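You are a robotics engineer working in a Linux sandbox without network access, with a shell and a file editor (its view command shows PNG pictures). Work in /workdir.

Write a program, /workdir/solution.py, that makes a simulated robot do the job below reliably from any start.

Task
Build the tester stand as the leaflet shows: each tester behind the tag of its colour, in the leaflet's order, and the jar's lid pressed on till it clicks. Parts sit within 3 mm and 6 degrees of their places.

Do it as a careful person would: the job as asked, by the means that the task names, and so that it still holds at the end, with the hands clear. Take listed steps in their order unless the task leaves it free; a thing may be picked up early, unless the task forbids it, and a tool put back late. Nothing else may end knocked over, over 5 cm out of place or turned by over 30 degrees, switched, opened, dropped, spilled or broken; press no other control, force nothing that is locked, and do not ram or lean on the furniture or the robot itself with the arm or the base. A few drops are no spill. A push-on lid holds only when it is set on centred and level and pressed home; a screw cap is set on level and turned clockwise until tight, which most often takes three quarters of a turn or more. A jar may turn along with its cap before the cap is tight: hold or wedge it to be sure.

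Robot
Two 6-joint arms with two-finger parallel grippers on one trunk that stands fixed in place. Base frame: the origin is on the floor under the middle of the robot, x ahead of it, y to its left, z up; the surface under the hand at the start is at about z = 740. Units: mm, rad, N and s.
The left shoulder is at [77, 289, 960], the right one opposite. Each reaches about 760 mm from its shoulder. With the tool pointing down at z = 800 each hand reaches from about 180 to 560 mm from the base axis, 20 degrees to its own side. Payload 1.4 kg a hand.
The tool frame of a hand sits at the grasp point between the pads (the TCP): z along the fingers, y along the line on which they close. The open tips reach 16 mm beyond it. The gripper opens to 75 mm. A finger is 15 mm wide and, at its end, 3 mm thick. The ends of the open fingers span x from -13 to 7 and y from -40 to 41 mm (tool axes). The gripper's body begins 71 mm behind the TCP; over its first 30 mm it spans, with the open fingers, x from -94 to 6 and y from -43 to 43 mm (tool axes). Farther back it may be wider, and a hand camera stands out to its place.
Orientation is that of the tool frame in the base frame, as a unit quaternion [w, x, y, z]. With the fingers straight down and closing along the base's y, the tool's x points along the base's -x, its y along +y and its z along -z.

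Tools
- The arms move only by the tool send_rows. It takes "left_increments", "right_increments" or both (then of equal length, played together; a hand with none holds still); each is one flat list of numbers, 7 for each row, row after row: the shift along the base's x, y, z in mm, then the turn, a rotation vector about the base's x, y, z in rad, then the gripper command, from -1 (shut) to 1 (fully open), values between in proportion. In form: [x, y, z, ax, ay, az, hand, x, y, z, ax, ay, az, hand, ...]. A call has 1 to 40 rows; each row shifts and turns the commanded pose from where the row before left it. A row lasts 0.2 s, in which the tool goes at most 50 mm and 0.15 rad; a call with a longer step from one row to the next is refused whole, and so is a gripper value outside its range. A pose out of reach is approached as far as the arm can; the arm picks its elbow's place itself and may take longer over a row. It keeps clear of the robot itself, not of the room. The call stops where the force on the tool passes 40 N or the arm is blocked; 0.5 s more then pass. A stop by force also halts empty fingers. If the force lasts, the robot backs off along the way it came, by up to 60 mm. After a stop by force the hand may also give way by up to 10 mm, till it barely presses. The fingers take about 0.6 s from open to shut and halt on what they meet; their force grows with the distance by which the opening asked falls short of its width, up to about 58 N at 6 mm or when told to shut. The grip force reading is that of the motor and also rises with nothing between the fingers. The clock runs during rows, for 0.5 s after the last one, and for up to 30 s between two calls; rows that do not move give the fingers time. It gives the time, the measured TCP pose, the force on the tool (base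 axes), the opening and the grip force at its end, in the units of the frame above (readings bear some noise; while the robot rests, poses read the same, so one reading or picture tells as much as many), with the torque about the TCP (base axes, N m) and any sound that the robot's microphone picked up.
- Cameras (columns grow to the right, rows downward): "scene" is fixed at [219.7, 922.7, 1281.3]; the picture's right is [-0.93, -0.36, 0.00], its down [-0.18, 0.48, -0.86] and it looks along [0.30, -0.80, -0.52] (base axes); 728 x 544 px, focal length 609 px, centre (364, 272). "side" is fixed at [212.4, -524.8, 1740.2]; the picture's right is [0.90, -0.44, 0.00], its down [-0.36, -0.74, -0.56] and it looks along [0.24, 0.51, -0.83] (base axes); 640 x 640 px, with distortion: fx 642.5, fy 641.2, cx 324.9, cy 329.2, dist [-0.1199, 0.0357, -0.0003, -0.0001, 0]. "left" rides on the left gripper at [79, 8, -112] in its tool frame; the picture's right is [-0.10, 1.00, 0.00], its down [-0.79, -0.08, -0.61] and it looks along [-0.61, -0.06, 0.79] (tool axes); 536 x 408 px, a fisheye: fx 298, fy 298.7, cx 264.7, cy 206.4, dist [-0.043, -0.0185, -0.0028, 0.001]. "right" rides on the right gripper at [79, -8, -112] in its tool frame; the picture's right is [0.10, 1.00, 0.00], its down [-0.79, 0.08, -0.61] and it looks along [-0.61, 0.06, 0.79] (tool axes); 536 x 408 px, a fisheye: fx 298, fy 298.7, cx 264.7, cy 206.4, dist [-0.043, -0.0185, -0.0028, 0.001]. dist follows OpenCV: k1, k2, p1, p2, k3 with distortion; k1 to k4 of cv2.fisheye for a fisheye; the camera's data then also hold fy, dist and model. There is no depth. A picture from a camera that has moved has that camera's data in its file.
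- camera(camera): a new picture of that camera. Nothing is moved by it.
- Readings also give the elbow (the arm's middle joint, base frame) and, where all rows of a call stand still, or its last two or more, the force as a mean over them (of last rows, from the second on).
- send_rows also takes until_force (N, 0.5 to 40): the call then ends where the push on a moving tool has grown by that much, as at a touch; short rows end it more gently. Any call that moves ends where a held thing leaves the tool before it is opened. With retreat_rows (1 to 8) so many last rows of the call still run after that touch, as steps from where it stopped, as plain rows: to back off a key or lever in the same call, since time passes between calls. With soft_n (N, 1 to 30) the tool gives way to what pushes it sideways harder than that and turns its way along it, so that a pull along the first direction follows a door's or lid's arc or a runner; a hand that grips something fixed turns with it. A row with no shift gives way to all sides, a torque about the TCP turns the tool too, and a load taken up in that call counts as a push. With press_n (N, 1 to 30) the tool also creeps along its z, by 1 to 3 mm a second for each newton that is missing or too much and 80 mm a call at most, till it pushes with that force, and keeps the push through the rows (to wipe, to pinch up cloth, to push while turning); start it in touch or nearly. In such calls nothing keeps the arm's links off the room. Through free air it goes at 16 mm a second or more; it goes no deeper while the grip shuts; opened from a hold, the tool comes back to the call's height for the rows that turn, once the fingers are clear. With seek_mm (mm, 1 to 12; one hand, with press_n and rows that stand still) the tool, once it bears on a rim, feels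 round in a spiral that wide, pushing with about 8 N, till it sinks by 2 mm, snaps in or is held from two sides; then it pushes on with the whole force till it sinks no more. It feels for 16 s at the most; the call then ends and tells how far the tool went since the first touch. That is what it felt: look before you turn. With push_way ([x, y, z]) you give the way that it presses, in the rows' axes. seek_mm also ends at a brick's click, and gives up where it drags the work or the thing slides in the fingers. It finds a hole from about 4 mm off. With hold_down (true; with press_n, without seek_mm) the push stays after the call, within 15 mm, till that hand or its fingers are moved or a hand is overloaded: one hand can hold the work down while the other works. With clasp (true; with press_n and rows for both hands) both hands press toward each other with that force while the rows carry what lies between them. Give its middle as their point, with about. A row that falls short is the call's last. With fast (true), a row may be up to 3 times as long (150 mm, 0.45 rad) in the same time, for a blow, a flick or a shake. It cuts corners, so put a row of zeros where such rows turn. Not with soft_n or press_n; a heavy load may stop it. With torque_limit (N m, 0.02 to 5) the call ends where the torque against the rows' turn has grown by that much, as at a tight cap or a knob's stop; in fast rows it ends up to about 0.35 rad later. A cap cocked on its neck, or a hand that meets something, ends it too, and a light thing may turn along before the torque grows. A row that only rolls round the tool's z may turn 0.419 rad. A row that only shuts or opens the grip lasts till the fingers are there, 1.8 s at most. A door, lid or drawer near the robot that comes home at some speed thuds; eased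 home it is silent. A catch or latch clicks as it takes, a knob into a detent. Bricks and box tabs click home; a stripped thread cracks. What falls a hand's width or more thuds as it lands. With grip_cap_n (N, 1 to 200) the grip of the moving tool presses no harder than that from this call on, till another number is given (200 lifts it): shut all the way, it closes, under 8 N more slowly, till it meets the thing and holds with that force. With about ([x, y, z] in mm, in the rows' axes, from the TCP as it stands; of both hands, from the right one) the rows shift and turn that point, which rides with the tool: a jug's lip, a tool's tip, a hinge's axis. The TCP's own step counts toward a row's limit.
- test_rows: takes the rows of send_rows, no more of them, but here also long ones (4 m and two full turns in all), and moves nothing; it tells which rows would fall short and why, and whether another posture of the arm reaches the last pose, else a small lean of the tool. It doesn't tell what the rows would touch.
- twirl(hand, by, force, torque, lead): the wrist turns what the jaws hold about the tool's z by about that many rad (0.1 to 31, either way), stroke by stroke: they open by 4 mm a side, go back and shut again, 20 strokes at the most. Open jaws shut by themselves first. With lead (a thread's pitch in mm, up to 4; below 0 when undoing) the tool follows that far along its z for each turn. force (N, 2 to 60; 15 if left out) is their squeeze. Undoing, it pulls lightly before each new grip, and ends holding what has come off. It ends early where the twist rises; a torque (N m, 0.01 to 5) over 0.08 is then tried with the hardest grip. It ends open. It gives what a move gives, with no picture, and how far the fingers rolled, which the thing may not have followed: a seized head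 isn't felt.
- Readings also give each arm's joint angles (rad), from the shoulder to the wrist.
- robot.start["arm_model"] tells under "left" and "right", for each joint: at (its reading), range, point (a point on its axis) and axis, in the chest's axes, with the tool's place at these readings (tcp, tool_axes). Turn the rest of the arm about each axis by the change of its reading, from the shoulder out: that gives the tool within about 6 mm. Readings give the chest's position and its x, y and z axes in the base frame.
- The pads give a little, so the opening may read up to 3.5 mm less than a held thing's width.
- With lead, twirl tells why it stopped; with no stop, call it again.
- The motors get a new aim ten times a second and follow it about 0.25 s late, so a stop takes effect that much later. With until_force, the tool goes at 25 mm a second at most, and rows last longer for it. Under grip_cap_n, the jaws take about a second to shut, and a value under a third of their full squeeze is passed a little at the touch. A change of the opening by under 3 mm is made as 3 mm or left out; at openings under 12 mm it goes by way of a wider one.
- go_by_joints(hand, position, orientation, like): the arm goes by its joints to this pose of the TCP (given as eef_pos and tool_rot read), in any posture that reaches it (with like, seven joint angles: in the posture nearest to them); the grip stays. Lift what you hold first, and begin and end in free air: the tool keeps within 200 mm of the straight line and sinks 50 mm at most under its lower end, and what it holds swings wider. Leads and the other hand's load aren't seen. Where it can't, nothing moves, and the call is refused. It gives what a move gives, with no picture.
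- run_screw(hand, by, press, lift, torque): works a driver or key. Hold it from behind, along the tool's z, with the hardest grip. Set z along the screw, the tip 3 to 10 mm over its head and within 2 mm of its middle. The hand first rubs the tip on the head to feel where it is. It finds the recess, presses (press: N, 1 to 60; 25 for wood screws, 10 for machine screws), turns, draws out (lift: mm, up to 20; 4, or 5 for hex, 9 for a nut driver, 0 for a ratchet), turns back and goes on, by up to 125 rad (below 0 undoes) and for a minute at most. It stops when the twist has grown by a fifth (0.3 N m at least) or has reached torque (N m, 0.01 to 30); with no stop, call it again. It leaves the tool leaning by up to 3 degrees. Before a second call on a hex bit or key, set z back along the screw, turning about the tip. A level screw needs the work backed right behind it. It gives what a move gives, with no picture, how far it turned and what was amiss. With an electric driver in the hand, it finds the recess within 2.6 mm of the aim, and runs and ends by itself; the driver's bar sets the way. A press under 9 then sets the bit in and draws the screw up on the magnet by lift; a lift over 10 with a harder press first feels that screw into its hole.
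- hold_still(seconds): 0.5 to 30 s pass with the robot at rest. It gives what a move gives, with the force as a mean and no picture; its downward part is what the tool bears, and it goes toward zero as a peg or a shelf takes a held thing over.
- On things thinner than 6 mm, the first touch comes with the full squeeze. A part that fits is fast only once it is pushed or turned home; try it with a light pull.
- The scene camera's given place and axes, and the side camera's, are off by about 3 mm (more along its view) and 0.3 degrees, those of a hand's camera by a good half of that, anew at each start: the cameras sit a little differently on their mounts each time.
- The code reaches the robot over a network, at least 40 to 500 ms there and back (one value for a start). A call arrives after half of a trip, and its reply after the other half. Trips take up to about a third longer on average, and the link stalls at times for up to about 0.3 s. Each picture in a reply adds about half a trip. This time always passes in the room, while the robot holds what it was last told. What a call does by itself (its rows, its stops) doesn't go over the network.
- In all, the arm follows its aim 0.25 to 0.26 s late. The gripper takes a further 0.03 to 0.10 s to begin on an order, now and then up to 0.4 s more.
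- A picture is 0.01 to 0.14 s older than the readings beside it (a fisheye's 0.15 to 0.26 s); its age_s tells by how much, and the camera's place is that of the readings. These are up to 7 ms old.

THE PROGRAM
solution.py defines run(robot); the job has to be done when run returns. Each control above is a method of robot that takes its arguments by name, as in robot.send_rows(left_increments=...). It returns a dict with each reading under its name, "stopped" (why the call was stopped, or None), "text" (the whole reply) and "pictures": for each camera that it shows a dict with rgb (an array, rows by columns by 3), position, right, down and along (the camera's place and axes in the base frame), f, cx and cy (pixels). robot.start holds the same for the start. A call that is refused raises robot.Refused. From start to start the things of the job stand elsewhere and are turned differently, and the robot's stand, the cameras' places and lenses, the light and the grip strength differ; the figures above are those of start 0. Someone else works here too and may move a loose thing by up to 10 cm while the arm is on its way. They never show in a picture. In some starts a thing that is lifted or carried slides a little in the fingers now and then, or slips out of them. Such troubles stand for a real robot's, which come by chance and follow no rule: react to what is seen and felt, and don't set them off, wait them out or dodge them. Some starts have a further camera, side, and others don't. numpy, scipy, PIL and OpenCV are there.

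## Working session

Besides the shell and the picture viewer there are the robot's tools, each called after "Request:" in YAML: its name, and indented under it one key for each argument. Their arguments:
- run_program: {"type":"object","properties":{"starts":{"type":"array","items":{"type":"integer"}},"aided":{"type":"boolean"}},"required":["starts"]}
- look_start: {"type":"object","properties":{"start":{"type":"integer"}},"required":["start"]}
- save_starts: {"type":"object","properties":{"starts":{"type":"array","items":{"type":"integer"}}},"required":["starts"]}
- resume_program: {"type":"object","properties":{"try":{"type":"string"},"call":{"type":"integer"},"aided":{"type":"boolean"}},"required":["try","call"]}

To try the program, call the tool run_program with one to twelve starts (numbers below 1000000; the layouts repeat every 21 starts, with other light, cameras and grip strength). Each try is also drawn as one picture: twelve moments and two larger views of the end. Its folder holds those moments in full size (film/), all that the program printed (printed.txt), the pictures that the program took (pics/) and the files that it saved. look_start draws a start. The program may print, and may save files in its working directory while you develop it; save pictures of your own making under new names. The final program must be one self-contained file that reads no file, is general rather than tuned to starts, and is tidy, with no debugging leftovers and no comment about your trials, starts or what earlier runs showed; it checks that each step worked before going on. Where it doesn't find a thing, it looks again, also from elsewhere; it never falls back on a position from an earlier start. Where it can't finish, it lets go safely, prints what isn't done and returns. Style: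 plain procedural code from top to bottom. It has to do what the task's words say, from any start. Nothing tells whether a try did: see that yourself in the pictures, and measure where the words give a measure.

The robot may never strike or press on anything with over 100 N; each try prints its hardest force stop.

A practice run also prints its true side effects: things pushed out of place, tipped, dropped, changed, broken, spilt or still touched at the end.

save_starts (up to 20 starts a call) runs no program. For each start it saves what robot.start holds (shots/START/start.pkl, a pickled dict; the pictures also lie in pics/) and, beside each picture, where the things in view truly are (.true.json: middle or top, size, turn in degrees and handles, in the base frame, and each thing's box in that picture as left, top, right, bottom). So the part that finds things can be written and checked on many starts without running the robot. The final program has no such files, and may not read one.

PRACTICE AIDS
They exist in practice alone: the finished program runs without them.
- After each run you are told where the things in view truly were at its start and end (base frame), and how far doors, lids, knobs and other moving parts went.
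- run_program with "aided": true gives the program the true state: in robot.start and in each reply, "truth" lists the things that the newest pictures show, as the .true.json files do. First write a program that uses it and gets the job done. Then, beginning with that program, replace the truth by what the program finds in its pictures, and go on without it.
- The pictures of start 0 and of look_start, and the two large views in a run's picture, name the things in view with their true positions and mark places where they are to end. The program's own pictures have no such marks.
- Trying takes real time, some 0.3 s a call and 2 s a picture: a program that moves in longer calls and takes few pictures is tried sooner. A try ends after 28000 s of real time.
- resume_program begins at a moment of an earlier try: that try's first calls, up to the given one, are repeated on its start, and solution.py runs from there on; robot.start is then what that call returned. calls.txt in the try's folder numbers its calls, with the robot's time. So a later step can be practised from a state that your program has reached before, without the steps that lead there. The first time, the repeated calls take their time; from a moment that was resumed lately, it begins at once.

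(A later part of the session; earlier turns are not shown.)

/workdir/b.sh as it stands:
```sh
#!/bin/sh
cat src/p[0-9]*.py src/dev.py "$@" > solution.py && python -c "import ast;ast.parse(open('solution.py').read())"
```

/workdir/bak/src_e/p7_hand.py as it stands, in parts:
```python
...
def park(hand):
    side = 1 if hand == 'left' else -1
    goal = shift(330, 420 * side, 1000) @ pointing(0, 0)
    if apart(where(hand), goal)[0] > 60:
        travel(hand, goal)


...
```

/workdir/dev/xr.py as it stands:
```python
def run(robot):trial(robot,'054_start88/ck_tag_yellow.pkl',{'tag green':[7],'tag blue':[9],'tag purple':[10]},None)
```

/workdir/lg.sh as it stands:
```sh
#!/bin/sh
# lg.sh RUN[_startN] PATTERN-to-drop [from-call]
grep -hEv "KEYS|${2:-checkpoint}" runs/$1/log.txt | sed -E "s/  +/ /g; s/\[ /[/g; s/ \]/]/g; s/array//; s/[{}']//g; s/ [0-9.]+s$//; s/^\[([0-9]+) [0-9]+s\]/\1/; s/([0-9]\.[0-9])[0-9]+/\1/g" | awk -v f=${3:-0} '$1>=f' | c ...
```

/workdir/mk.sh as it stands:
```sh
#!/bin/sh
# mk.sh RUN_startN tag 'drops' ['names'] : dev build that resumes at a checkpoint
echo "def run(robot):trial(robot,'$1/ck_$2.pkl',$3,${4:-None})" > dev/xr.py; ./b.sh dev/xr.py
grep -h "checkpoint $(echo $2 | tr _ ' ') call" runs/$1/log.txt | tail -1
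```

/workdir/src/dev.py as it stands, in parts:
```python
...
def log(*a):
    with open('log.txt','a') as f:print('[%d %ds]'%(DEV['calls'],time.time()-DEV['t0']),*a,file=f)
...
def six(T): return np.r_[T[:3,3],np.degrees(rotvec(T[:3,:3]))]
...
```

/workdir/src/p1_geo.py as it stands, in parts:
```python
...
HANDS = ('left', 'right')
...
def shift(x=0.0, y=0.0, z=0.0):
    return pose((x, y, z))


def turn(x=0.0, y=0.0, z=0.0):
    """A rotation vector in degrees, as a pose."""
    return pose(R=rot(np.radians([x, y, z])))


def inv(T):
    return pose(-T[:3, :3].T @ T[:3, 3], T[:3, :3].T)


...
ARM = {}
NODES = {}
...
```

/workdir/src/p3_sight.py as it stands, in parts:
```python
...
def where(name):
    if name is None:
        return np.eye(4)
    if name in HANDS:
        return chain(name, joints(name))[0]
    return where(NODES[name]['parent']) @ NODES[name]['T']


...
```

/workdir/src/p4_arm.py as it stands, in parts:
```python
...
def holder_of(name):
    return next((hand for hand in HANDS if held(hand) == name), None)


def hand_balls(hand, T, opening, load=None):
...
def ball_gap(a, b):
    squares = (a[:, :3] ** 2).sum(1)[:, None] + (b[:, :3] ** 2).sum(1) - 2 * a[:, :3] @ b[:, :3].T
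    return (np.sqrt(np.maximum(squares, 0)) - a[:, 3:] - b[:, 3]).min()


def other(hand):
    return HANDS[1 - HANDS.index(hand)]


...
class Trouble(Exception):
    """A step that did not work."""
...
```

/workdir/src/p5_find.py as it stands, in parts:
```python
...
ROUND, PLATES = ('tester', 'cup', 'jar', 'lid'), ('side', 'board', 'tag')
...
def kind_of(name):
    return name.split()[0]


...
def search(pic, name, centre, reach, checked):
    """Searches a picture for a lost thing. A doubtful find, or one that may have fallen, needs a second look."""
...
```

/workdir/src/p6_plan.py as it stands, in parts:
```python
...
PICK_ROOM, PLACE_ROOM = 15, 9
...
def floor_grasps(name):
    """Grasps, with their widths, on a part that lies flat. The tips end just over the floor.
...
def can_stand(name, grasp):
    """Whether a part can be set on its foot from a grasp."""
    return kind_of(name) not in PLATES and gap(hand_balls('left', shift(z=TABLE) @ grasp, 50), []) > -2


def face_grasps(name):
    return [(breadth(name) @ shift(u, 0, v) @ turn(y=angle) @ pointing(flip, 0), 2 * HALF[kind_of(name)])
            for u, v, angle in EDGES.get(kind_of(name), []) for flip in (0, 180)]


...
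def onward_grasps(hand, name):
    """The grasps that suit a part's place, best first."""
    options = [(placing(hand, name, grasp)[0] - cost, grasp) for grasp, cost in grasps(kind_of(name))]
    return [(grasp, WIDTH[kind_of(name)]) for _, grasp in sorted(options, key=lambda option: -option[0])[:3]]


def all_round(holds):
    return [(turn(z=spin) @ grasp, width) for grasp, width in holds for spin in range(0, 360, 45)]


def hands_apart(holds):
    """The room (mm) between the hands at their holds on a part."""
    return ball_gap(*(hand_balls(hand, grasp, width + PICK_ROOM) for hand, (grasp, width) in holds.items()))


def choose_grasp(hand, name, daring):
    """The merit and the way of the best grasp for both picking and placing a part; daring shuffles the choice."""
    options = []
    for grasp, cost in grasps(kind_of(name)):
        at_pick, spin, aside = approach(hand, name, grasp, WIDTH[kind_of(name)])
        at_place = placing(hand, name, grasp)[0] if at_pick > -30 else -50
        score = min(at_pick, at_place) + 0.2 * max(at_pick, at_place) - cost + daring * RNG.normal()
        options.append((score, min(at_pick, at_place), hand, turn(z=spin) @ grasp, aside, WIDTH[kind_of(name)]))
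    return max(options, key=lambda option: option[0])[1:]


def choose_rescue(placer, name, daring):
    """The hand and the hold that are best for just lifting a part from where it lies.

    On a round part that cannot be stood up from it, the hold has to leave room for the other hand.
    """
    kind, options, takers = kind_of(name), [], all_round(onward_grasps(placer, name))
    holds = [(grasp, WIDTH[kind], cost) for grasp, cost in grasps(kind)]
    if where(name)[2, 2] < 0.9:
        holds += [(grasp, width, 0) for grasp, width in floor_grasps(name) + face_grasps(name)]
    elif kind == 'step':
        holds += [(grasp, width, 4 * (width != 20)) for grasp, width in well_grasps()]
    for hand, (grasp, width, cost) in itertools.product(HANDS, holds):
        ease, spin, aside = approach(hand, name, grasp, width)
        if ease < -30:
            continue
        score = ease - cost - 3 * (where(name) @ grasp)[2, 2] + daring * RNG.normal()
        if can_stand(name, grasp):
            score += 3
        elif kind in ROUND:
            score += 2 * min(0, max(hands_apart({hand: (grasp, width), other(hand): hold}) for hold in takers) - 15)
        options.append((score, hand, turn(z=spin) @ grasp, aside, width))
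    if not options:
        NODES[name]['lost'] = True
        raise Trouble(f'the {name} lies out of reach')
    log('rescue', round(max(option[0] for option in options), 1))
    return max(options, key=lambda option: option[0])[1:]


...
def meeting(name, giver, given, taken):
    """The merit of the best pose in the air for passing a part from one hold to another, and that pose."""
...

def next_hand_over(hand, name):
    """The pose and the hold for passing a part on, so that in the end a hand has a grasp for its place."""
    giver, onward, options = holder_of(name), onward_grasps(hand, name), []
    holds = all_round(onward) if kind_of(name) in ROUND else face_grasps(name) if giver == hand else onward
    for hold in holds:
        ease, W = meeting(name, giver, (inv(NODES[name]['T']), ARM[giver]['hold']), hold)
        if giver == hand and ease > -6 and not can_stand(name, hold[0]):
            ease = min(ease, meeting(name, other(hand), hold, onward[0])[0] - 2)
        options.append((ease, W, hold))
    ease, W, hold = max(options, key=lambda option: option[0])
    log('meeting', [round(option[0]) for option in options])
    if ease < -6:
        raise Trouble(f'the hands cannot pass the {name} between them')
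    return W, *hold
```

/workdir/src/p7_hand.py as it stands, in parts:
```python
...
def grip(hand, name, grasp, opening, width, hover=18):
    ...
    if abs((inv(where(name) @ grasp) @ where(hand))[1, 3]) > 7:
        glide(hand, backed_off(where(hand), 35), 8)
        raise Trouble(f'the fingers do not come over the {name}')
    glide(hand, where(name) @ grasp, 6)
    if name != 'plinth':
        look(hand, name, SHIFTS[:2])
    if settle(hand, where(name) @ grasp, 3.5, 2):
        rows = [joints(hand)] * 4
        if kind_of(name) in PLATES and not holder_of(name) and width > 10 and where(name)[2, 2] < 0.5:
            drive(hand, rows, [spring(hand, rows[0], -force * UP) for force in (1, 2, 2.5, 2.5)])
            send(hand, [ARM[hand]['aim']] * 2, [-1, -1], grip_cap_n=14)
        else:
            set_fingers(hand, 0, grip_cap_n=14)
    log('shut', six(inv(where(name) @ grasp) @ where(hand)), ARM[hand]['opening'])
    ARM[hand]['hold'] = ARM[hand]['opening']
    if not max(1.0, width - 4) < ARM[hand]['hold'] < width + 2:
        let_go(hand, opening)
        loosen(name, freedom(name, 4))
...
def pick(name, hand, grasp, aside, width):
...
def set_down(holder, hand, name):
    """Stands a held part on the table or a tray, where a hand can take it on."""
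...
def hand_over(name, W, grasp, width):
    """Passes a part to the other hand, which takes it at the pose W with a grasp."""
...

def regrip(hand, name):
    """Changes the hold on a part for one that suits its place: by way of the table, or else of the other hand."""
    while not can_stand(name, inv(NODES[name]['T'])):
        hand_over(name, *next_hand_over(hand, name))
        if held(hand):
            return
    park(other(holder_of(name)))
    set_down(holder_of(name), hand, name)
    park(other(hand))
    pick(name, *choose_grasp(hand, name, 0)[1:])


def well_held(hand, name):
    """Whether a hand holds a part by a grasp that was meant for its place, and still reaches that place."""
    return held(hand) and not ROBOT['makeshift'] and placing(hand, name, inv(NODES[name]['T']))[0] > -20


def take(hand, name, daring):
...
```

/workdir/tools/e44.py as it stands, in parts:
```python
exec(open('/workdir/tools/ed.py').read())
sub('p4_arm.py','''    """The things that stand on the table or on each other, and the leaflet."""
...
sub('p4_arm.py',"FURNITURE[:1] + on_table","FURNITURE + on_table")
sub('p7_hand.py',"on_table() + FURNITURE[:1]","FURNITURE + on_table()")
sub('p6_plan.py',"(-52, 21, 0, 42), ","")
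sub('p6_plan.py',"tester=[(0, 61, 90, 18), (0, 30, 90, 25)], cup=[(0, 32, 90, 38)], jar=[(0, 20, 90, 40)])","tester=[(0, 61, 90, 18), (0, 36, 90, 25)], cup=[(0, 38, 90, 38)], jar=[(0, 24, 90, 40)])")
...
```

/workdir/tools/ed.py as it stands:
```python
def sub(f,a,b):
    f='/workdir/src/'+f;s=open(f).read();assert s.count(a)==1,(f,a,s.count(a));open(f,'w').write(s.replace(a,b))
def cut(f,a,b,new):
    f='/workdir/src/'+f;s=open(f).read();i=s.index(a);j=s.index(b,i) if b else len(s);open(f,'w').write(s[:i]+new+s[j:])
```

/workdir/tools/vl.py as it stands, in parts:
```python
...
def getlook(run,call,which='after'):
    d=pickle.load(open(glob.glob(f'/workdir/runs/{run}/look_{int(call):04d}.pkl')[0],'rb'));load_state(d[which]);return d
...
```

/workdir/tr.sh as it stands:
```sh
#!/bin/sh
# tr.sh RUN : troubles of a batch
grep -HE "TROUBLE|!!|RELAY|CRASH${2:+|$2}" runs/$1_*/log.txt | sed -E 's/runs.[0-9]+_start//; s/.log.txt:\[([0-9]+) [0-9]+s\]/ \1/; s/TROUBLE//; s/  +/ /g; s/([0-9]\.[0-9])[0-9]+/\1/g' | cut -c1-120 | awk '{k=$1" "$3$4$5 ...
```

Request:
resume_program:
  try: "054_start88"
  call: 394

```text
start 88: the program ran to its end; ended at 1397 s after 285 calls; force stops 0; side effects: ts card purple is still touched; picture: runs/057_start88/film.png
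truly, at the start (base frame, mm): pink stone plinth middle [544.0, 119.0, 750.0], turned 62.0 degrees; stepped side middle [614.0, 479.0, 825.0], turned 2.0 degrees; stepped side middle [657.0, 480.0, 825.0], turned 2.0 degrees; wooden step middle [292.0, 381.0, 748.0], turned 85.0 degrees; wooden step middle [509.0, 421.0, 754.0], turned -88.0 degrees; name board middle [571.0, 423.0, 778.0], turned -88.0 degrees; red scent tag middle [485.0, -169.0, 763.0], turned -88.0 degrees; red tester middle [601.0, -236.0, 784.0], turned -88.0 degrees; orange scent tag middle [490.0, -309.0, 763.0], turned -88.0 degrees; orange tester middle [659.0, -164.0, 784.0], turned -88.0 degrees; yellow scent tag middle [445.0, -171.0, 763.0], turned -88.0 degrees; yellow tester middle [661.0, -234.0, 784.0], turned -88.0 degrees; green scent tag middle [487.0, -239.0, 763.0], turned -88.0 degrees; green tester middle [604.0, -306.0, 784.0], turned -88.0 degrees; blue scent tag middle [450.0, -311.0, 763.0], turned -88.0 degrees; blue tester middle [664.0, -304.0, 784.0], turned -88.0 degrees
truly, at the end (base frame, mm): pink stone plinth middle [403.0, 73.0, 750.0], turned -52.0 degrees; stepped side middle [484.0, 15.0, 825.0], turned -52.0 degrees; stepped side middle [367.0, 165.0, 825.0], turned -52.0 degrees; wooden step middle [398.0, 69.0, 798.0], turned -52.0 degrees; wooden step middle [438.0, 99.0, 832.0], turned -52.0 degrees; name board middle [465.0, 121.0, 905.0], turned -52.0 degrees; red scent tag middle [389.0, 135.0, 846.0], turned -52.0 degrees; red tester middle [601.0, -236.0, 784.0], turned -88.0 degrees; orange scent tag middle [425.0, 90.0, 846.0], turned -52.0 degrees; orange tester middle [659.0, -164.0, 784.0], turned -88.0 degrees; yellow scent tag middle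 [461.0, 44.0, 846.0], turned -52.0 degrees; yellow tester middle [661.0, -234.0, 784.0], turned -88.0 degrees; green scent tag middle [349.0, 104.0, 812.0], turned -51.0 degrees; green tester middle [604.0, -306.0, 784.0], turned -88.0 degrees; blue scent tag middle [469.0, -220.0, 753.0], turned -88.0 degrees; blue tester middle [664.0, -304.0, 784.0], turned -88.0 degrees
Trying again, as DROPPED tag green.
Trying again, as the fingers missed the tag green.
built tag green
Trying again, as DROPPED tag blue.
Trying again, as the fingers missed the tag blue.
Trying again, as the fingers missed the tag blue.
Trying again, as the fingers missed the tag blue.
Trying again, as the fingers missed the tag blue.
Trying again, as the fingers missed the tag blue.
Trying again, as the fingers missed the tag blue.
Trying again, as the fingers missed the tag blue.
Trying again, as the fingers missed the tag blue.
Trying again, as the fingers missed the tag blue.
gave up tag blue the tag blue could not be put in its place
Trying again, as DROPPED tag purple.
Trying again, as the fingers missed the tag purple.
Trying again, as the hands cannot pass the tag purple between them.
Trying again, as the hands cannot pass the tag purple between them.
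Trying again, as the hands cannot pass the tag purple between them.
Trying again, as the hands cannot pass the tag purple between them.
Trying again, as the hands cannot pass the tag purple between them.
Trying again, as the hands cannot pass the tag purple between them.
Trying again, as the hands cannot pass the tag purple between them.
Trying again, as the hands cannot pass the tag purple between them.
gave up tag purple the tag purple could not be put in its place
```

```bash
cd /workdir && ./lg.sh 057_start88 "watch|look|guess|checkpoint|inhand" | cut -c1-130 | head -120
```

```text
394 ease 9.8
394 PICK right tag green [0. 0. 28.] 30.0 36 0.0
400 over tag green -0.1
403 shut [-4.0 1.0 0.8 -0.1 0.1 0.0] 35.6
407 KEY heard thud
407 TROUBLE DROPPED tag green
413 REFOUND tag green True [403. -258. 741.] 95.0 -89.0 None
413 ease -74.1
413 rescue 13.4
414 PICK right tag green [-0. -17.7 2.5] 110.0 36 0.0
422 over tag green -1.7
427 shut [4.1 -0.8 0.1 -0.0 0.9 -0.0] 0.0
429 TROUBLE the fingers missed the tag green
429 ease -71.5
429 rescue 16.8
429 PICK right tag green [-0. -17.2 8.9] 125.0 36 0.0
437 over tag green -1.7
442 shut [3.0 -1.1 0.8 0.1 1.0 0.1] 35.4
444 meeting [1, -4, -100, -2, -100, -100, -100, -100, -100, -100, -102, -102, 1, 1, -100, -100, -100, -100, -100, -100, -100, -100
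444 HAND OVER right [382.8 -46.5 979.2 -11.7 101.9 -42.7] [0. 0. -5. 0. 0. 0.]
454 over tag green -1.2
457 shut [1.7 -0.6 -0.5 -0.0 -0.0 -0.0] 2.6
461 meeting [4, 3, 3]
461 HAND OVER left [389.7 -40.4 992.6 52.4 69.9 -61.0] [0. 0. 28. -110.4 110.4 29.5]
470 over tag green 0.1
473 shut [1.1 0.3 0. 0. 0.4 -0.1] 35.6
489 aimed [0.6 0.2 -0.8 -0.0 -0.1 -0.3]
490 pressed [-0.6 -0.7 -1.2 -0.4 -0.0 -0.1] -1.2
492 relaxed [-0.1 0.3 -0.4 0.0 0.0 0.1]
496 DONE tag green [-0.1 -0.0 -0.0 0.0 -0.1 0.0] lean -0.1 None
496 ease 9.5
496 PICK right tag blue [0. 0. 28.] 30.0 36 0.0
502 over tag blue 0.0
506 shut [3.0 -1.1 1.5 0.2 0.4 -0.0] 35.6
511 KEY heard thud
511 TROUBLE DROPPED tag blue
517 REFOUND tag blue True [479. -225. 754.] 58.0 -88.0 None
517 ease -59.6
517 rescue 12.1
518 PICK right tag blue [0. -17.7 27.4] 70.0 36 0.0
526 over tag blue -0.0
529 shut [0.0 0.6 -1.8 0.0 0.0 -0.4] 0.0
531 TROUBLE the fingers missed the tag blue
531 ease -50
531 rescue 14.8
531 PICK right tag blue [0. -17.2 21.0] 55.0 36 0.0
538 over tag blue 0.5
541 shut [1.3 0.9 -0.0 0.1 0.3 -0.0] 0.0
543 TROUBLE the fingers missed the tag blue
543 ease -50
543 rescue 15.6
543 PICK right tag blue [0. -17.2 33.0] 55.0 36 0.0
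550 over tag blue -0.5
553 shut [2.4 -1.9 2.7 0.1 0.6 0.4] 0.0
555 TROUBLE the fingers missed the tag blue
555 ease -50
555 rescue 15.2
555 PICK right tag blue [0. -17.2 21.0] 55.0 36 0.0
561 over tag blue 0.3
565 shut [0.1 -2.4 0.4 0.4 0.1 0.2] 0.0
567 TROUBLE the fingers missed the tag blue
567 ease -55.2
567 rescue 21.5
567 PICK right tag blue [0. -17.7 27.4] 70.0 36 0.0
574 over tag blue 0.4
577 shut [1.9 0.1 1.0 -0.3 0.1 -0.0] 0.2
579 TROUBLE the fingers missed the tag blue
579 ease -50.9
579 rescue 14.6
579 PICK right tag blue [0. -17.7 27.4] 70.0 36 0.0
586 over tag blue -0.1
589 shut [3.1 0.4 -0.3 -0.0 0.4 -0.1] 0.2
591 TROUBLE the fingers missed the tag blue
591 ease -53.4
591 rescue 14.4
591 PICK right tag blue [0. -17.7 27.4] 70.0 36 0.0
597 over tag blue 0.7
601 shut [4.3 0.2 -0.5 -0.0 0.6 0.1] 0.0
603 TROUBLE the fingers missed the tag blue
603 ease -55.2
603 rescue 14.1
603 PICK right tag blue [0. -17.2 21.0] 55.0 36 0.0
607 over tag blue 0.6
611 shut [-2.3 0.2 0.5 0.3 -0.2 -0.2] 0.2
613 TROUBLE the fingers missed the tag blue
613 ease -56.6
613 rescue 13.8
613 PICK right tag blue [0. -17.7 27.4] 70.0 36 0.0
620 over tag blue -0.3
624 shut [1.7 -1.6 0.0 -0.0 0.0 0.2] 0.0
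626 TROUBLE the fingers missed the tag blue
626 GAVE UP the tag blue could not be put in its place
626 ease 9.9
626 PICK right tag purple [0. 0. 28.] 30.0 36 0.0
634 over tag purple 0.2
637 shut [1.9 -0.0 -0.7 0.1 0.5 0.0] 35.6
642 TROUBLE DROPPED tag purple
648 REFOUND tag purple True [482. -88. 741.] 91.0 -55.0 None
648 ease -100.0
648 rescue 8.3
649 PICK left tag purple [-14.4 -17.7 15.] 90.0 30 0.0
657 over tag purple -0.7
661 shut [2.1 0.9 1.5 -0.1 -0.0 -0.3] 29.2
663 meeting [2, -100, -100]
663 HAND OVER left [374.1 2.5 933.9 -12.0 19.5 -69.2] [0. 0. 28. -110.4 110.4 29.5]
673 over tag purple -0.6
677 shut [-1.1 1.0 -0.0 -0.4 -0.0 0.0] 39.6
679 TROUBLE the fingers missed the tag purple
679 meeting [-100, -100, -100]
679 TROUBLE the hands cannot pass the tag purple between them
679 meeting [-100, -100, -100]
679 TROUBLE the hands cannot pass the tag purple between them
679 meeting [-100, -100, -100]
679 TROUBLE the hands cannot pass the tag purple between them
679 meeting [-100, -100, -100]
679 TROUBLE the hands cannot pass the tag purple between them
679 meeting [-100, -100, -100]
679 TROUBLE the hands cannot pass the tag purple between them
679 meeting [-100, -100, -100]
679 TROUBLE the hands cannot pass the tag purple between them
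```

```bash
cd /workdir && ./lg.sh 057_start88 "watch|guess|checkpoint|inhand" 511 | grep look | cut -c1-100 | awk 'NR<8||/purple/' | head -30;  S=300 python tools/vl.py 057_start88 517:tag_blue:70 520:tag_blue 523:tag_blue 528:tag_blue 533:tag_blue 540:tag_blue 666:tag_purple 668:tag_purple 675:tag_purple
```

```text
515 look right plinth: 0.8, right tray: 0.8
517 look right right tray: 0.7, plinth: 0.8, left tray: 0.8
520 look right right tray: 0.6, plinth: 0.6, tag blue: 0.8
523 look right right tray: 0.6, plinth: 0.5, tag blue: 0.7
528 look right right tray: 0.6, plinth: 0.4, tag blue: 0.9
533 look right right tray: 0.7, plinth: 0.6, tag blue: 0.9
535 look right right tray: 0.7, plinth: 0.5, tag blue: 0.9
629 look right right tray: 0.6, plinth: 0.7, tag purple: 0.9
631 look right right tray: 0.6, plinth: 0.7, tag purple: 0.9
636 look right right tray: 0.6, plinth: 0.7, tag purple: 0.8
651 look left right tray: 0.8, plinth: 0.8, tag purple: 0.7
654 look left right tray: 0.7, plinth: 0.9, tag purple: 0.9
659 look left right tray: 0.8, plinth: 0.8, tag purple: 0.9
665 look left plinth: 0.8, right tray: 0.8, tag purple: 0.9
667 look right plinth: 0.8, right tray: 0.8, left tray: 0.8, tag purple: 0.7
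670 look right right tray: 0.8, plinth: 0.7, left tray: 0.9, tag purple: 0.9
675 look right right tray: 0.7, plinth: 0.8, left tray: 0.9, tag purple: 0.7Traceback (most recent call last):
  File "/workdir/tools/vl.py", line 17, in <module>
    a=a.split(':');d=getlook(sys.argv[1],a[0]);name=(a[1] if len(a)>1 and a[1] else d['wanted'][0]).replace('_',' ')
                     ~~~~~~~^^^^^^^^^^^^^^^^^^
  File "/workdir/tools/vl.py", line 4, in getlook
    d=pickle.load(open(glob.glob(f'/workdir/runs/{run}/look_{int(call):04d}.pkl')[0],'rb'));load_state(d[which]);return d
                       ~~~~~~~~~~~~~~~~~~~~~~~~~~~~~~~~~~~~~~~~~~~~~~~~~~~~~~~~~~^^^
IndexError: list index out of range
```

```bash
cd /workdir && S=270 python tools/vl.py 057_start88 517:tag_blue:90 520:tag_blue:160 523:tag_blue:180 528:tag_blue:220 535:tag_blue:180 659:tag_purple:200 665:tag_purple:200 670:tag_purple:200 675:tag_purple:240
```

```text
(no output)
```

View /workdir/viz/v.png

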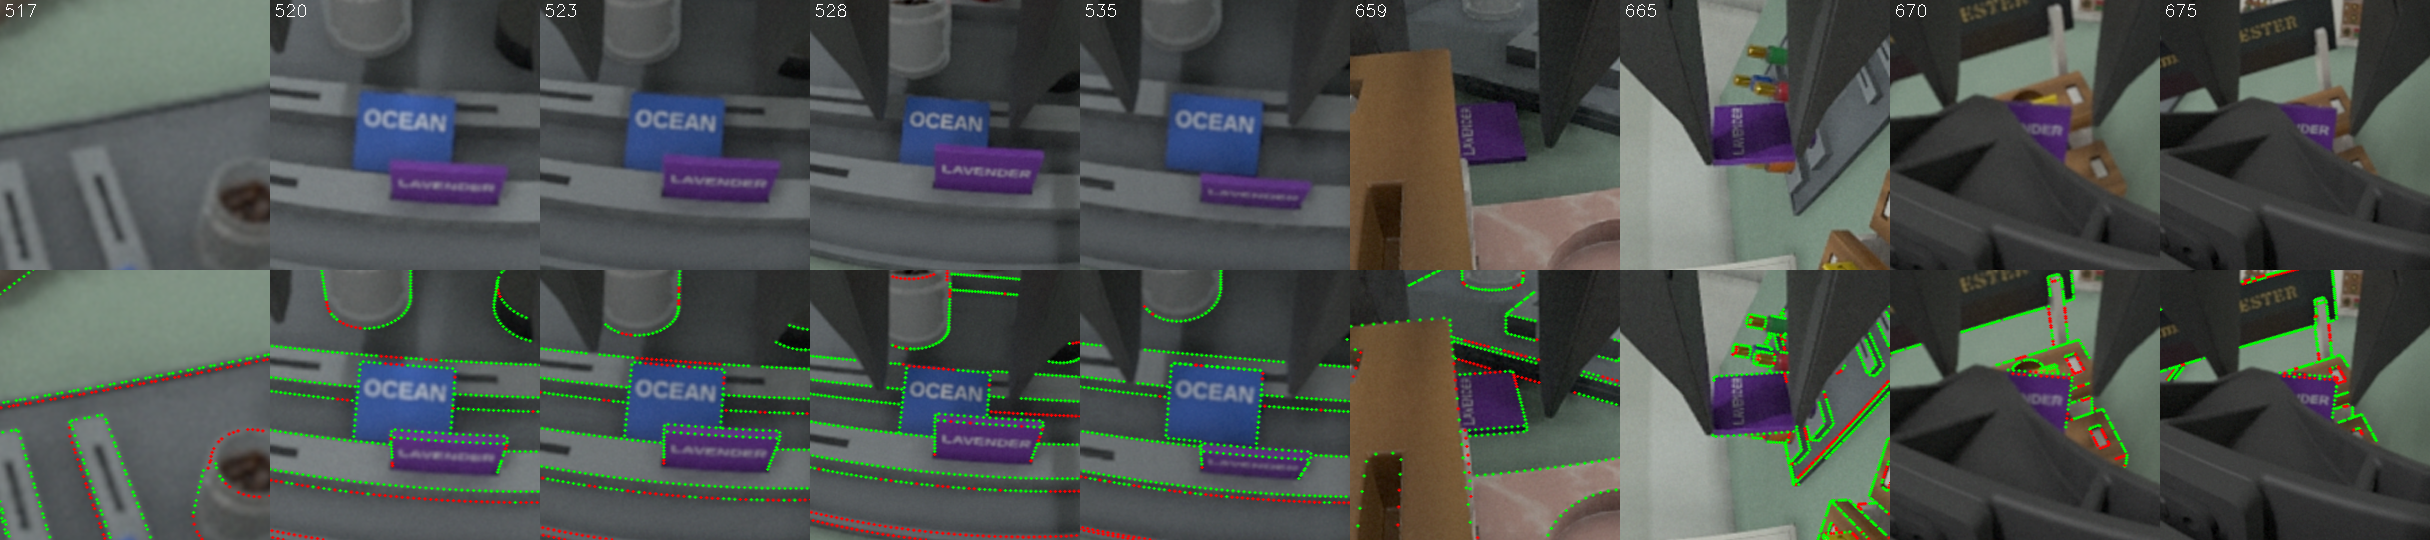

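```bash
cd /workdir && python - <<'E'
import re,glob
for f in sorted(glob.glob('/workdir/runs/0[2-9]*/log.txt')):
    L=open(f).read().split('\n');cur=None
    for l in L:
        m=re.search(r"PICK (\w+) (tag \w+|side \d|board) (\[.*\]) (\S+) (\d+)",l)
        if m:cur=m if 50<float(m[4])<135 and abs(float(m[3].strip('[]').split()[1 if 'side' not in m[2] else 0]))>10 else None
        elif 'PICK' in l or 'HAND' in l:cur=None
        elif 'shut' in l and cur:
            if '057' not in f or 'blue' not in cur[2]:print(f.split('/')[3],cur[1],cur[2],re.sub(' +',' ',cur[3]),cur[4],cur[5],re.sub(' +',' ',l.split('shut')[1]))
            cur=None
E
```

```text
033_start24 left board [ 0. 16. 30.] 90.0 60  [-0.01 4.54 1.92 -0.83 -0.19 -0.07] 59.8
034_start24 left board [ 0. 16. 30.] 90.0 60  [-0.02 3.85 0.65 -1. 0. -0.06] 59.6
054_start88 right tag green [14.45 17.72 15. ] 90.0 30  [ 1.72 0.01 -0.32 -0.02 -0.2 0.41] 29.2
054_start88 right tag green [-0. 17.72 27.45] 70.0 36  [ 0.71 0.17 -1.5 0.06 0.71 -0.08] 0.0
054_start88 right tag green [-8. 16.6 15. ] 90.0 30  [-0.59 0.63 0.02 -0.15 0.32 0.08] 0.0
054_start88 left tag green [ 1.55 17.72 15. ] 90.0 30  [ 4.48 -0.31 1.33 -0.22 0.66 0.17] 29.2
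057_start88 right tag green [ -0. -17.72 2.55] 110.0 36  [ 4.14 -0.81 0.13 -0.05 0.9 -0.05] 0.0
057_start88 right tag green [ -0. -17.24 8.93] 125.0 36  [ 3.09 -1.16 0.86 0.12 1.06 0.16] 35.4
057_start88 left tag purple [-14.45 -17.72 15. ] 90.0 30  [ 2.14 0.93 1.52 -0.13 -0.09 -0.36] 29.2
```

```bash
cd /workdir && cat > tools/t77.py <<'E'
exec(open('/workdir/tools/vl.py').read().split("if __name__")[0])
def ha(holds):
    return ball_gap(*(np.vstack([hand_balls(hand, grasp, width + room) for room in (0, PICK_ROOM)]) for hand, (grasp, width) in holds.items()))
d=getlook('057_start88',651)
for name,placer in (('tag purple','right'),('board','left'),('side 1','left'),('step 1','left'),('tester red','right'),('cup','left'),('jar','right')):
    on=onward_grasps(placer,name);k=kind_of(name)
    if k in ROUND:
        NODES[name].update(parent=None,T=shift(400,-200,760)@turn(x=90));on=all_round(on)
    fl,fa=floor_grasps(name),face_grasps(name);o=other(placer)
    for f,lab in((hands_apart,'open'),(ha,'both')):
        direct=np.array([max(f({o:h,placer:t}) for t in on) for h in fl])
        s='%s %s: direct %s'%(name,lab,np.percentile(direct,[10,50,75,90,100]).round())
        if fa:
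            fo=np.array([max(f({o:h,placer:t}) for t in on) for h in fa])
            two=np.array([max(min(f({placer:h,o:t}),v) for t,v in zip(fa,fo)) for h in fl])
            s+=' two %s face->on %s'%(np.percentile(two,[0,10,50,90]).round(),fo.round().astype(int).tolist())
        print(s)
E
Q=1 python tools/t77.py
```

```text
tag purple open: direct [-21.  -0.   6.  11.  16.] two [-3.  3.  8. 19.] face->on [19, 19, 8, 19, 6, 11, -1, 5, -5, -1, -39, -25, 19, 19, 19, 8, 11, 6, 5, -1, -1, -5, -25, -39]
tag purple both: direct [-21.  -2.   4.   6.  16.] two [-3. -2.  5. 14.] face->on [13, 13, 5, 14, 4, 5, -3, 3, -6, -3, -39, -25, 13, 13, 14, 5, 5, 4, 3, -3, -3, -6, -25, -39]
board open: direct [-5. 11. 32. 51. 60.] two [38. 40. 70. 93.] face->on [47, 86, -18, 22, 93, 93, 60, 50, 13, 12, -32, -34, 67, 66, 51, 6, 70, 70, 32, 35, 13, 12, -33, -57]
board both: direct [-5. 11. 31. 51. 60.] two [33. 34. 70. 93.] face->on [45, 86, -19, 22, 93, 93, 60, 50, 13, 12, -32, -34, 67, 66, 51, 6, 70, 70, 32, 35, 13, 12, -33, -57]
side 1 open: direct [-28.  10.  60.  81.  85.] two [ 21.  39.  71. 115.] face->on [112, 113, 116, 116, 103, 102, 92, 92, 93, 92, 77, 31, 55, 18]
side 1 both: direct [-28.  10.  60.  81.  85.] two [ 14.  39.  69. 115.] face->on [112, 113, 115, 116, 102, 102, 92, 92, 92, 92, 77, 29, 54, 15]
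step 1 open: direct [-10.   6.  20.  30.  36.] two [16. 24. 43. 58.] face->on [-34, -11, -54, -36, -42, -41, 60, 20, 58, 43, 54, 53, -36, -33, -69, -34, -36, -65, 37, 13, 34, 25, 30, 29, -38, -34, -33, -69, -23, -33, 22, 22, 21, 26, 12, 31, -34, -43, -36, -47, -3, -25, 45, 45, 40, 49, 21, 53]
step 1 both: direct [-10.   6.  20.  28.  32.] two [15. 18. 43. 58.] face->on [-34, -11, -54, -36, -42, -41, 60, 19, 58, 42, 54, 53, -36, -33, -69, -34, -36, -65, 37, 13, 34, 25, 30, 29, -38, -34, -33, -69, -23, -33, 22, 22, 21, 26, 12, 31, -34, -43, -36, -47, -3, -25, 45, 45, 40, 49, 19, 53]
tester red open: direct [-2.  9. 23. 35. 38.]
tester red both: direct [-4.  3. 17. 30. 34.]
cup open: direct [-5. 11. 19. 23. 31.]
cup both: direct [-6.  5. 12. 17. 24.]
jar open: direct [-8. 10. 16. 21. 26.]
jar both: direct [-10.   4.   9.  12.  16.]
```

```bash
cd /workdir && cat > tools/e1.py <<'E'
exec(open('/workdir/tools/ed.py').read())
cut('p6_plan.py','def all_round(','def choose_grasp(','''def hands_apart(holds):
    """The room (mm) between the hands, open or shut, at their holds on a part."""
    return ball_gap(*(np.vstack([hand_balls(hand, grasp, width + room) for room in (0, PICK_ROOM)])
                      for hand, (grasp, width) in holds.items()))


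def passing_room(giver, given, holds):
    return max((hands_apart({giver: given, other(giver): hold}) for hold in holds), default=-100.0)


def next_holds(name, giver, placer):
    """The holds by which a part can be taken over from a hand, on its way to a grasp for its place."""
    onward = onward_grasps(placer, name)
    if kind_of(name) in ROUND:
        return [(turn(z=spin) @ grasp, width) for grasp, width in onward for spin in range(0, 360, 45)]
    if giver != placer:
        return onward
    return [hold for hold in face_grasps(name)
            if can_stand(name, hold[0]) or passing_room(other(placer), hold, onward) > 4]


''')
sub('p6_plan.py',"""    On a round part that cannot be stood up from it, the hold has to leave room for the other hand.
    \"\"\"
    kind, options, takers = kind_of(name), [], all_round(onward_grasps(placer, name))
""","""    A leaning plate allows a deeper hold. One from which the part cannot be stood up must leave room for the other hand.
    \"\"\"
    kind, options, takers = kind_of(name), [], {hand: next_holds(name, hand, placer) for hand in HANDS}
""")
sub('p6_plan.py',"""floor_grasps(name) + face_grasps(name)]
""","""floor_grasps(name) + face_grasps(name)]
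        holds += [(grasp @ shift(z=6), width, -5) for grasp, width in floor_grasps(name) if kind in PLATES]
""")
sub('p6_plan.py',"""        if can_stand(name, grasp):
            score += 3
        elif kind in ROUND:
            score += 2 * min(0, max(hands_apart({hand: (grasp, width), other(hand): hold}) for hold in takers) - 15)
""","""        score += 3 if can_stand(name, grasp) else 2 * min(0, passing_room(hand, (grasp, width), takers[hand]) - 9)
""")
cut('p6_plan.py','def next_hand_over(',None,'''def next_hand_over(hand, name):
    """The pose and the hold for passing a part on, and whether with that a hand has a grasp for its place.

    Where no hold leads straight on, any hold by the part's faces will do.
    """
    giver, onward = holder_of(name), onward_grasps(hand, name)
    for holds, straight in ((next_holds(name, giver, hand), True), (face_grasps(name), False)):
        options = [(-100.0, None, None)]
        for hold in holds:
            ease, W = meeting(name, giver, (inv(NODES[name]['T']), ARM[giver]['hold']), hold)
            if straight and giver == hand and ease > -6 and not can_stand(name, hold[0]):
                ease = min(ease, meeting(name, other(hand), hold, onward[0])[0] - 2)
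            options.append((ease, W, hold))
        ease, W, hold = max(options, key=lambda option: option[0])
        log('meeting', [round(option[0]) for option in options])
        if ease > -6:
            return W, hold, straight and giver != hand
    raise Trouble(f'the hands cannot pass the {name} between them')
''')
cut('p7_hand.py','def regrip(','def well_held(','''def regrip(hand, name):
    """Changes the hold on a part for one that suits its place: by way of the table, or else of the other hand."""
    for _ in range(5):
        if can_stand(name, inv(NODES[name]['T'])):
            park(other(holder_of(name)))
            set_down(holder_of(name), hand, name)
            park(other(hand))
            pick(name, *choose_grasp(hand, name, 0)[1:])
            return
        W, hold, last = next_hand_over(hand, name)
        hand_over(name, W, *hold)
        if last:
            return
    raise Trouble(f'the hold on the {name} does not get better')


''')
sub('p7_hand.py',"where(name)[2, 2] < 0.5:","where(name)[2, 2] < 0.75:")
sub('p7_hand.py',"for force in (1, 2, 2.5, 2.5)])","for force in (2, 3.5, 4.5, 4.5)])")
E
python tools/e1.py; grep -n "all_round" src/*.py; cat > tools/t78.py <<'E'
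exec(open('/workdir/tools/vl.py').read().split("if __name__")[0])
for c,name in ((416,'tag green'),(520,'tag blue'),(651,'tag purple')):
    d=getlook('057_start88',c);t=time.time()
    hand,grasp,aside,width=choose_rescue('right',name,0);print(name,hand,six(grasp),width,aside[1,3],round(time.time()-t),'s')
    NODES[name].update(parent=hand,T=inv(grasp));ARM[hand]['hold']=width
    for k in range(4):
        t=time.time();W,hold,last=next_hand_over('right',name);hand=other(hand);print('  ->',hand,six(hold[0]),hold[1],last,round(time.time()-t),'s')
        NODES[name].update(parent=hand,T=inv(hold[0]));ARM[hand]['hold']=hold[1]
        if last:break
E
ls runs/057_start88/look_041*; python tools/t78.py
```

```text
runs/057_start88/look_0411.pkl
runs/057_start88/look_0413.pkl
runs/057_start88/look_0416.pkl
runs/057_start88/look_0419.pkl
rescue 8.9
tag green right [ -0.   -17.72  14.55 -54.34  54.34  77.6 ] 36 0.0 2 s
meeting [-100, 1, 1, -100, -17, -100, 1, -5, -6, -100, -100]
  -> left [ 0.  0. -5.  0. -0.  0.] 2.8 False 4 s
meeting [-100, 3, 3, 3]
  -> right [  0.     0.    28.   -97.52  97.52  45.48] 36 True 1 s
rescue 12.8
tag blue right [  0.   -17.72  27.45 -83.74  83.74  58.63] 36 0.0 2 s
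meeting [-100, 1, -1, -102, -28, -13, 1, -4, -12, -102, -102]
  -> left [ 0.  0. -5.  0.  0.  0.] 2.8 False 5 s
meeting [-100, 3, 2, 3]
  -> right [   0.      0.     28.   -110.4   110.4    29.58] 36 True 1 s
rescue 7.2
tag purple right [-14.45 -17.72  15.    20.53 116.4  116.4 ] 30 0.0 2 s
meeting [-100, -100, -100, -100, -100, -100, -100, -100, -100, -100, -102]
meeting [-100, -100, -100, -100, -100, -100, -100, -100, -100, -100, -100, -100, -100, -100, -100, -100, -100, 7, -21, 9, 8, 9, 3, -100, -100]
  -> left [ 22.   0.   6.   0. -90.   0.] 2.8 False 3 s
meeting [-100, -100, -100, -100]
meeting [-100, -100, -100, -100, -100, 7, 8, -12, 8, -36, 8, 9, -57, -100, -100, -100, -100, -100, -100, -100, -100, -100, -100, 7, -44]
  -> right [ -8.   0.  35.   0. 180.   0.] 2.8 False 4 s
meeting [-100, -12, -10, -102, -5, -50, -4, -2, -13, -102, -102]
  -> left [  0.   0.  -5.   0.   0. 180.] 2.8 False 5 s
meeting [-100, -7, -6, -7]
  -> right [   0.      0.     28.   -104.09  104.09   37.89] 36 True 1 s
```

```bash
cd /workdir && ./mk.sh 054_start88 tag_yellow "{'tag green':[7],'tag blue':[9],'tag purple':[10]}"
```

```text
[394 1521s] == checkpoint tag yellow call 394
```

Request:
resume_program:
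  try: "054_start88"
  call: 394

```text
start 88: the program ran to its end; ended at 1415 s after 249 calls; force stops 0; side effects: none; picture: runs/058_start88/film.png
truly, at the start (base frame, mm): pink stone plinth middle [544.0, 119.0, 750.0], turned 62.0 degrees; stepped side middle [614.0, 479.0, 825.0], turned 2.0 degrees; stepped side middle [657.0, 480.0, 825.0], turned 2.0 degrees; wooden step middle [292.0, 381.0, 748.0], turned 85.0 degrees; wooden step middle [509.0, 421.0, 754.0], turned -88.0 degrees; name board middle [571.0, 423.0, 778.0], turned -88.0 degrees; red scent tag middle [485.0, -169.0, 763.0], turned -88.0 degrees; red tester middle [601.0, -236.0, 784.0], turned -88.0 degrees; orange scent tag middle [490.0, -309.0, 763.0], turned -88.0 degrees; orange tester middle [659.0, -164.0, 784.0], turned -88.0 degrees; yellow scent tag middle [445.0, -171.0, 763.0], turned -88.0 degrees; yellow tester middle [661.0, -234.0, 784.0], turned -88.0 degrees; green scent tag middle [487.0, -239.0, 763.0], turned -88.0 degrees; green tester middle [604.0, -306.0, 784.0], turned -88.0 degrees; blue scent tag middle [450.0, -311.0, 763.0], turned -88.0 degrees; blue tester middle [664.0, -304.0, 784.0], turned -88.0 degrees
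truly, at the end (base frame, mm): pink stone plinth middle [403.0, 73.0, 750.0], turned -52.0 degrees; stepped side middle [484.0, 15.0, 825.0], turned -52.0 degrees; stepped side middle [367.0, 165.0, 825.0], turned -52.0 degrees; wooden step middle [398.0, 69.0, 798.0], turned -52.0 degrees; wooden step middle [438.0, 99.0, 832.0], turned -52.0 degrees; name board middle [465.0, 121.0, 905.0], turned -52.0 degrees; red scent tag middle [389.0, 136.0, 846.0], turned -52.0 degrees; red tester middle [601.0, -236.0, 784.0], turned -88.0 degrees; orange scent tag middle [426.0, 90.0, 846.0], turned -52.0 degrees; orange tester middle [659.0, -164.0, 784.0], turned -88.0 degrees; yellow scent tag middle [461.0, 44.0, 846.0], turned -52.0 degrees; yellow tester middle [661.0, -234.0, 784.0], turned -88.0 degrees; green scent tag middle [350.0, 104.0, 812.0], turned -53.0 degrees; green tester middle [604.0, -306.0, 784.0], turned -88.0 degrees; blue scent tag middle [386.0, 59.0, 812.0], turned -52.0 degrees; blue tester middle [664.0, -304.0, 784.0], turned -88.0 degrees
Trying again, as DROPPED tag green.
Trying again, as the tag green is not where it was.
built tag green
Trying again, as DROPPED tag blue.
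built tag blue
Trying again, as DROPPED tag purple.
built tag purple
```

```bash
cd /workdir && ./lg.sh 058_start88 "watch|look|guess|checkpoint|inhand|ease|over|aimed|pressed|relaxed" | cut -c1-110 | head -70; S=300 python tools/vl.py 058_start88 $(grep "DONE tag" runs/058_start88/log.txt | sed -E 's/\[([0-9]+) .*DONE (tag) (\w+).*/\1:\2_\3:130/' | tr '\n' ' ')
```

```text
394 PICK right tag green [0. 0. 28.] 30.0 36 0.0
407 shut [0.5 0.3 -1.1 -0.1 -0.1 0.0] 35.4
411 KEY heard thud
411 TROUBLE DROPPED tag green
419 REFOUND tag green True [488. -192. 770.] 23.0 -78.0 None
419 PICK right tag green [0. 0. 28.] 30.0 36 0.0
421 TROUBLE the tag green is not where it was
425 REFOUND tag green True [493. -202. 776.] 8.0 -83.0 None
425 PICK right tag green [0. 0. 28.] 40.0 36 0.0
437 shut [-3.5 -0.5 0.2 -0.3 -0.1 0.2] 35.6
455 DONE tag green [0.1 0.0 -0.0 -0.0 0.3 0.] lean -0.3 None
455 PICK right tag blue [0. 0. 28.] 30.0 36 0.0
465 shut [-1.2 -1.5 0.9 0.1 0.1 -0.0] 35.6
470 TROUBLE DROPPED tag blue
478 REFOUND tag blue True [479. -235. 753.] 73.0 -92.0 None
478 rescue 7.3
479 PICK right tag blue [-0. -16.6 21.] 90.0 36 -4.0
491 shut [0.9 -1.6 0.9 0.4 0.0 -0.0] 35.2
493 meeting [-100, 1, 1, -100, 1, -102, 1, -7, -16, -100, -100]
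493 HAND OVER right [326.4 -21.2 1015.9 -48.6 84.3 -26.5] [-8. 0. -3. 68.8 0. 166.3]
505 shut [-0.0 0.5 0.6 -0.0 0.0 -0.0] 2.8
509 meeting [-100, 4, -5, -100]
509 HAND OVER left [400.6 35.7 1047.0 64.4 36.6 -75.6] [0. 0. 28. -110.4 110.4 29.5]
521 shut [0.0 -0.1 -0.3 -0.0 0.8 0.1] 35.6
555 DONE tag blue [0. 0.0 0. -0.8 -0.1 -0.0] lean -0.1 None
555 PICK right tag purple [0. 0. 28.] 30.0 36 0.0
566 shut [-1.3 -0.1 -0.4 -0.1 0.1 0.0] 35.6
570 KEY heard thud
570 TROUBLE DROPPED tag purple
576 REFOUND tag purple True [490. -88. 742.] 96.0 -26.0 None
576 rescue 8.8
577 PICK right tag purple [-0. -17.2 8.9] 125.0 36 0.0
588 shut [4.4 0.8 0.7 0.1 1.4 0.4] 35.2
590 meeting [-100, 1, -100, -100, -100, -100, 1, -100, -100, -100, -100]
590 HAND OVER right [390.0 -108.2 1032.5 -36.1 102.7 -41.4] [0. 0. -5. 0. -0. 0.]
602 shut [2.0 -0.8 0.4 0.2 -0.0 -0.2] 2.4
606 meeting [-100, 3, 3, 3]
606 HAND OVER left [410.5 -32.8 1049.7 14.5 82.7 -67.1] [0. 0. 28. -104.0 104.0 37.8]
619 shut [1.6 0.3 -3.6 0.0 0.3 -0.5] 35.2
643 DONE tag purple [0.2 0.0 -0.0 -0.7 0.5 -0.0] lean -0.0 None
```

View /workdir/viz/v.png

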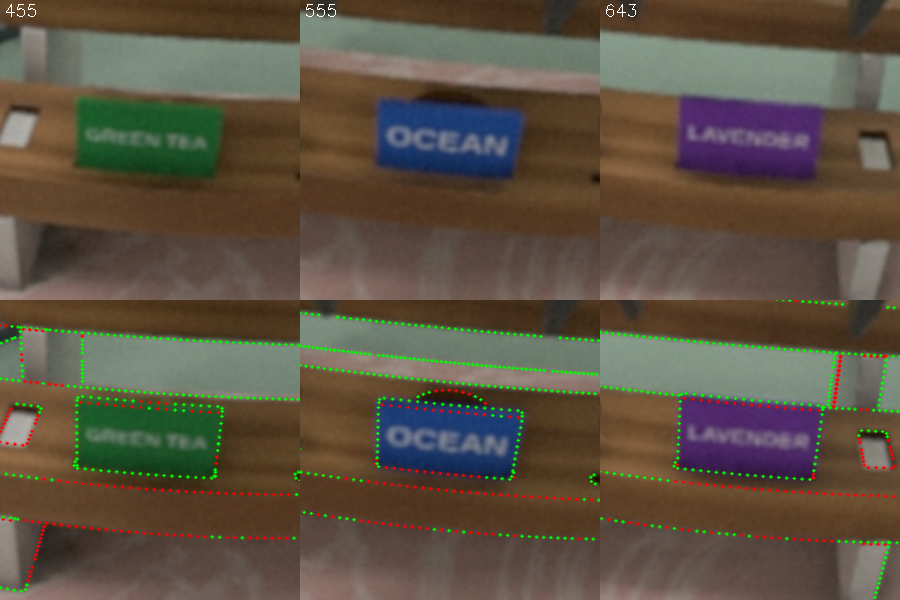

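```bash
cd /workdir && cp -r src bak/src_l && for r in 042 047 051 054; do ./tr.sh $r | grep -E "slipped|slid " | grep -v "tag purple has slid"; done; grep -h "Trying again" runs/037*/printed.txt | sort | uniq -c; ls runs | sed 's/_start.*//' | uniq -c | tr '\n' ' '
```

```text
52 550 the tester green has slid in the fingers
59 536 the tester green has slid in the fingers
60 196 the step 1 slipped out of the fingers
62 653 the lid slipped out of the fingers
63 198 the step 1 slipped out of the fingers
70 702 the cup slipped out of the fingers
73 155 the step 2 slipped out of the fingers
73 598 the cup slipped out of the fingers
84 175 the step 2 slipped out of the fingers
88 180 the step 1 slipped out of the fingers
88 200 the step 1 slipped out of the fingers
88 409 the tag green slipped out of the fingers
88 429 the tag green slipped out of the fingers
90 638 the lid slipped out of the fingers
93 548 the cup slipped out of the fingers
      3 Trying again, as the fingers missed the plinth.
      1 Trying again, as the fingers missed the step 1.
     10 Trying again, as the fingers missed the step 2.
      1 Trying again, as the left hand was stopped on its way.
      1 Trying again, as the plinth is not where it was.
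      9 Trying again, as the step 1 lies out of reach.
      1 Trying again, as the step 1 slipped out of the fingers.
      1 Trying again, as the tag blue does not go in.
      1 Trying again, as the tag green does not go in.
      1 Trying again, as the tester green has slid in the fingers.
     10 Trying again, as the tester red does not go in.
      1 002       1 004       1 005       2 006       3 007       1 008       1 009       1 010       1 011       1 012       1 013       1 014       4 015       1 016       1 017       1 018       1 019       2 020       1 021      12 022       1 023       1 024       1 025       1 026       1 027      12 028      12 029       1 030       1 031       1 032       1 033       1 034       1 035      12 036      12 037       3 038       1 039       1 040       1 041      12 042       1 043       1 044       1 045       1 046      12 047       1 048       1 049       1 050      12 051       1 052       1 053      12 054       1 055       1 056       1 057       1 058 
```

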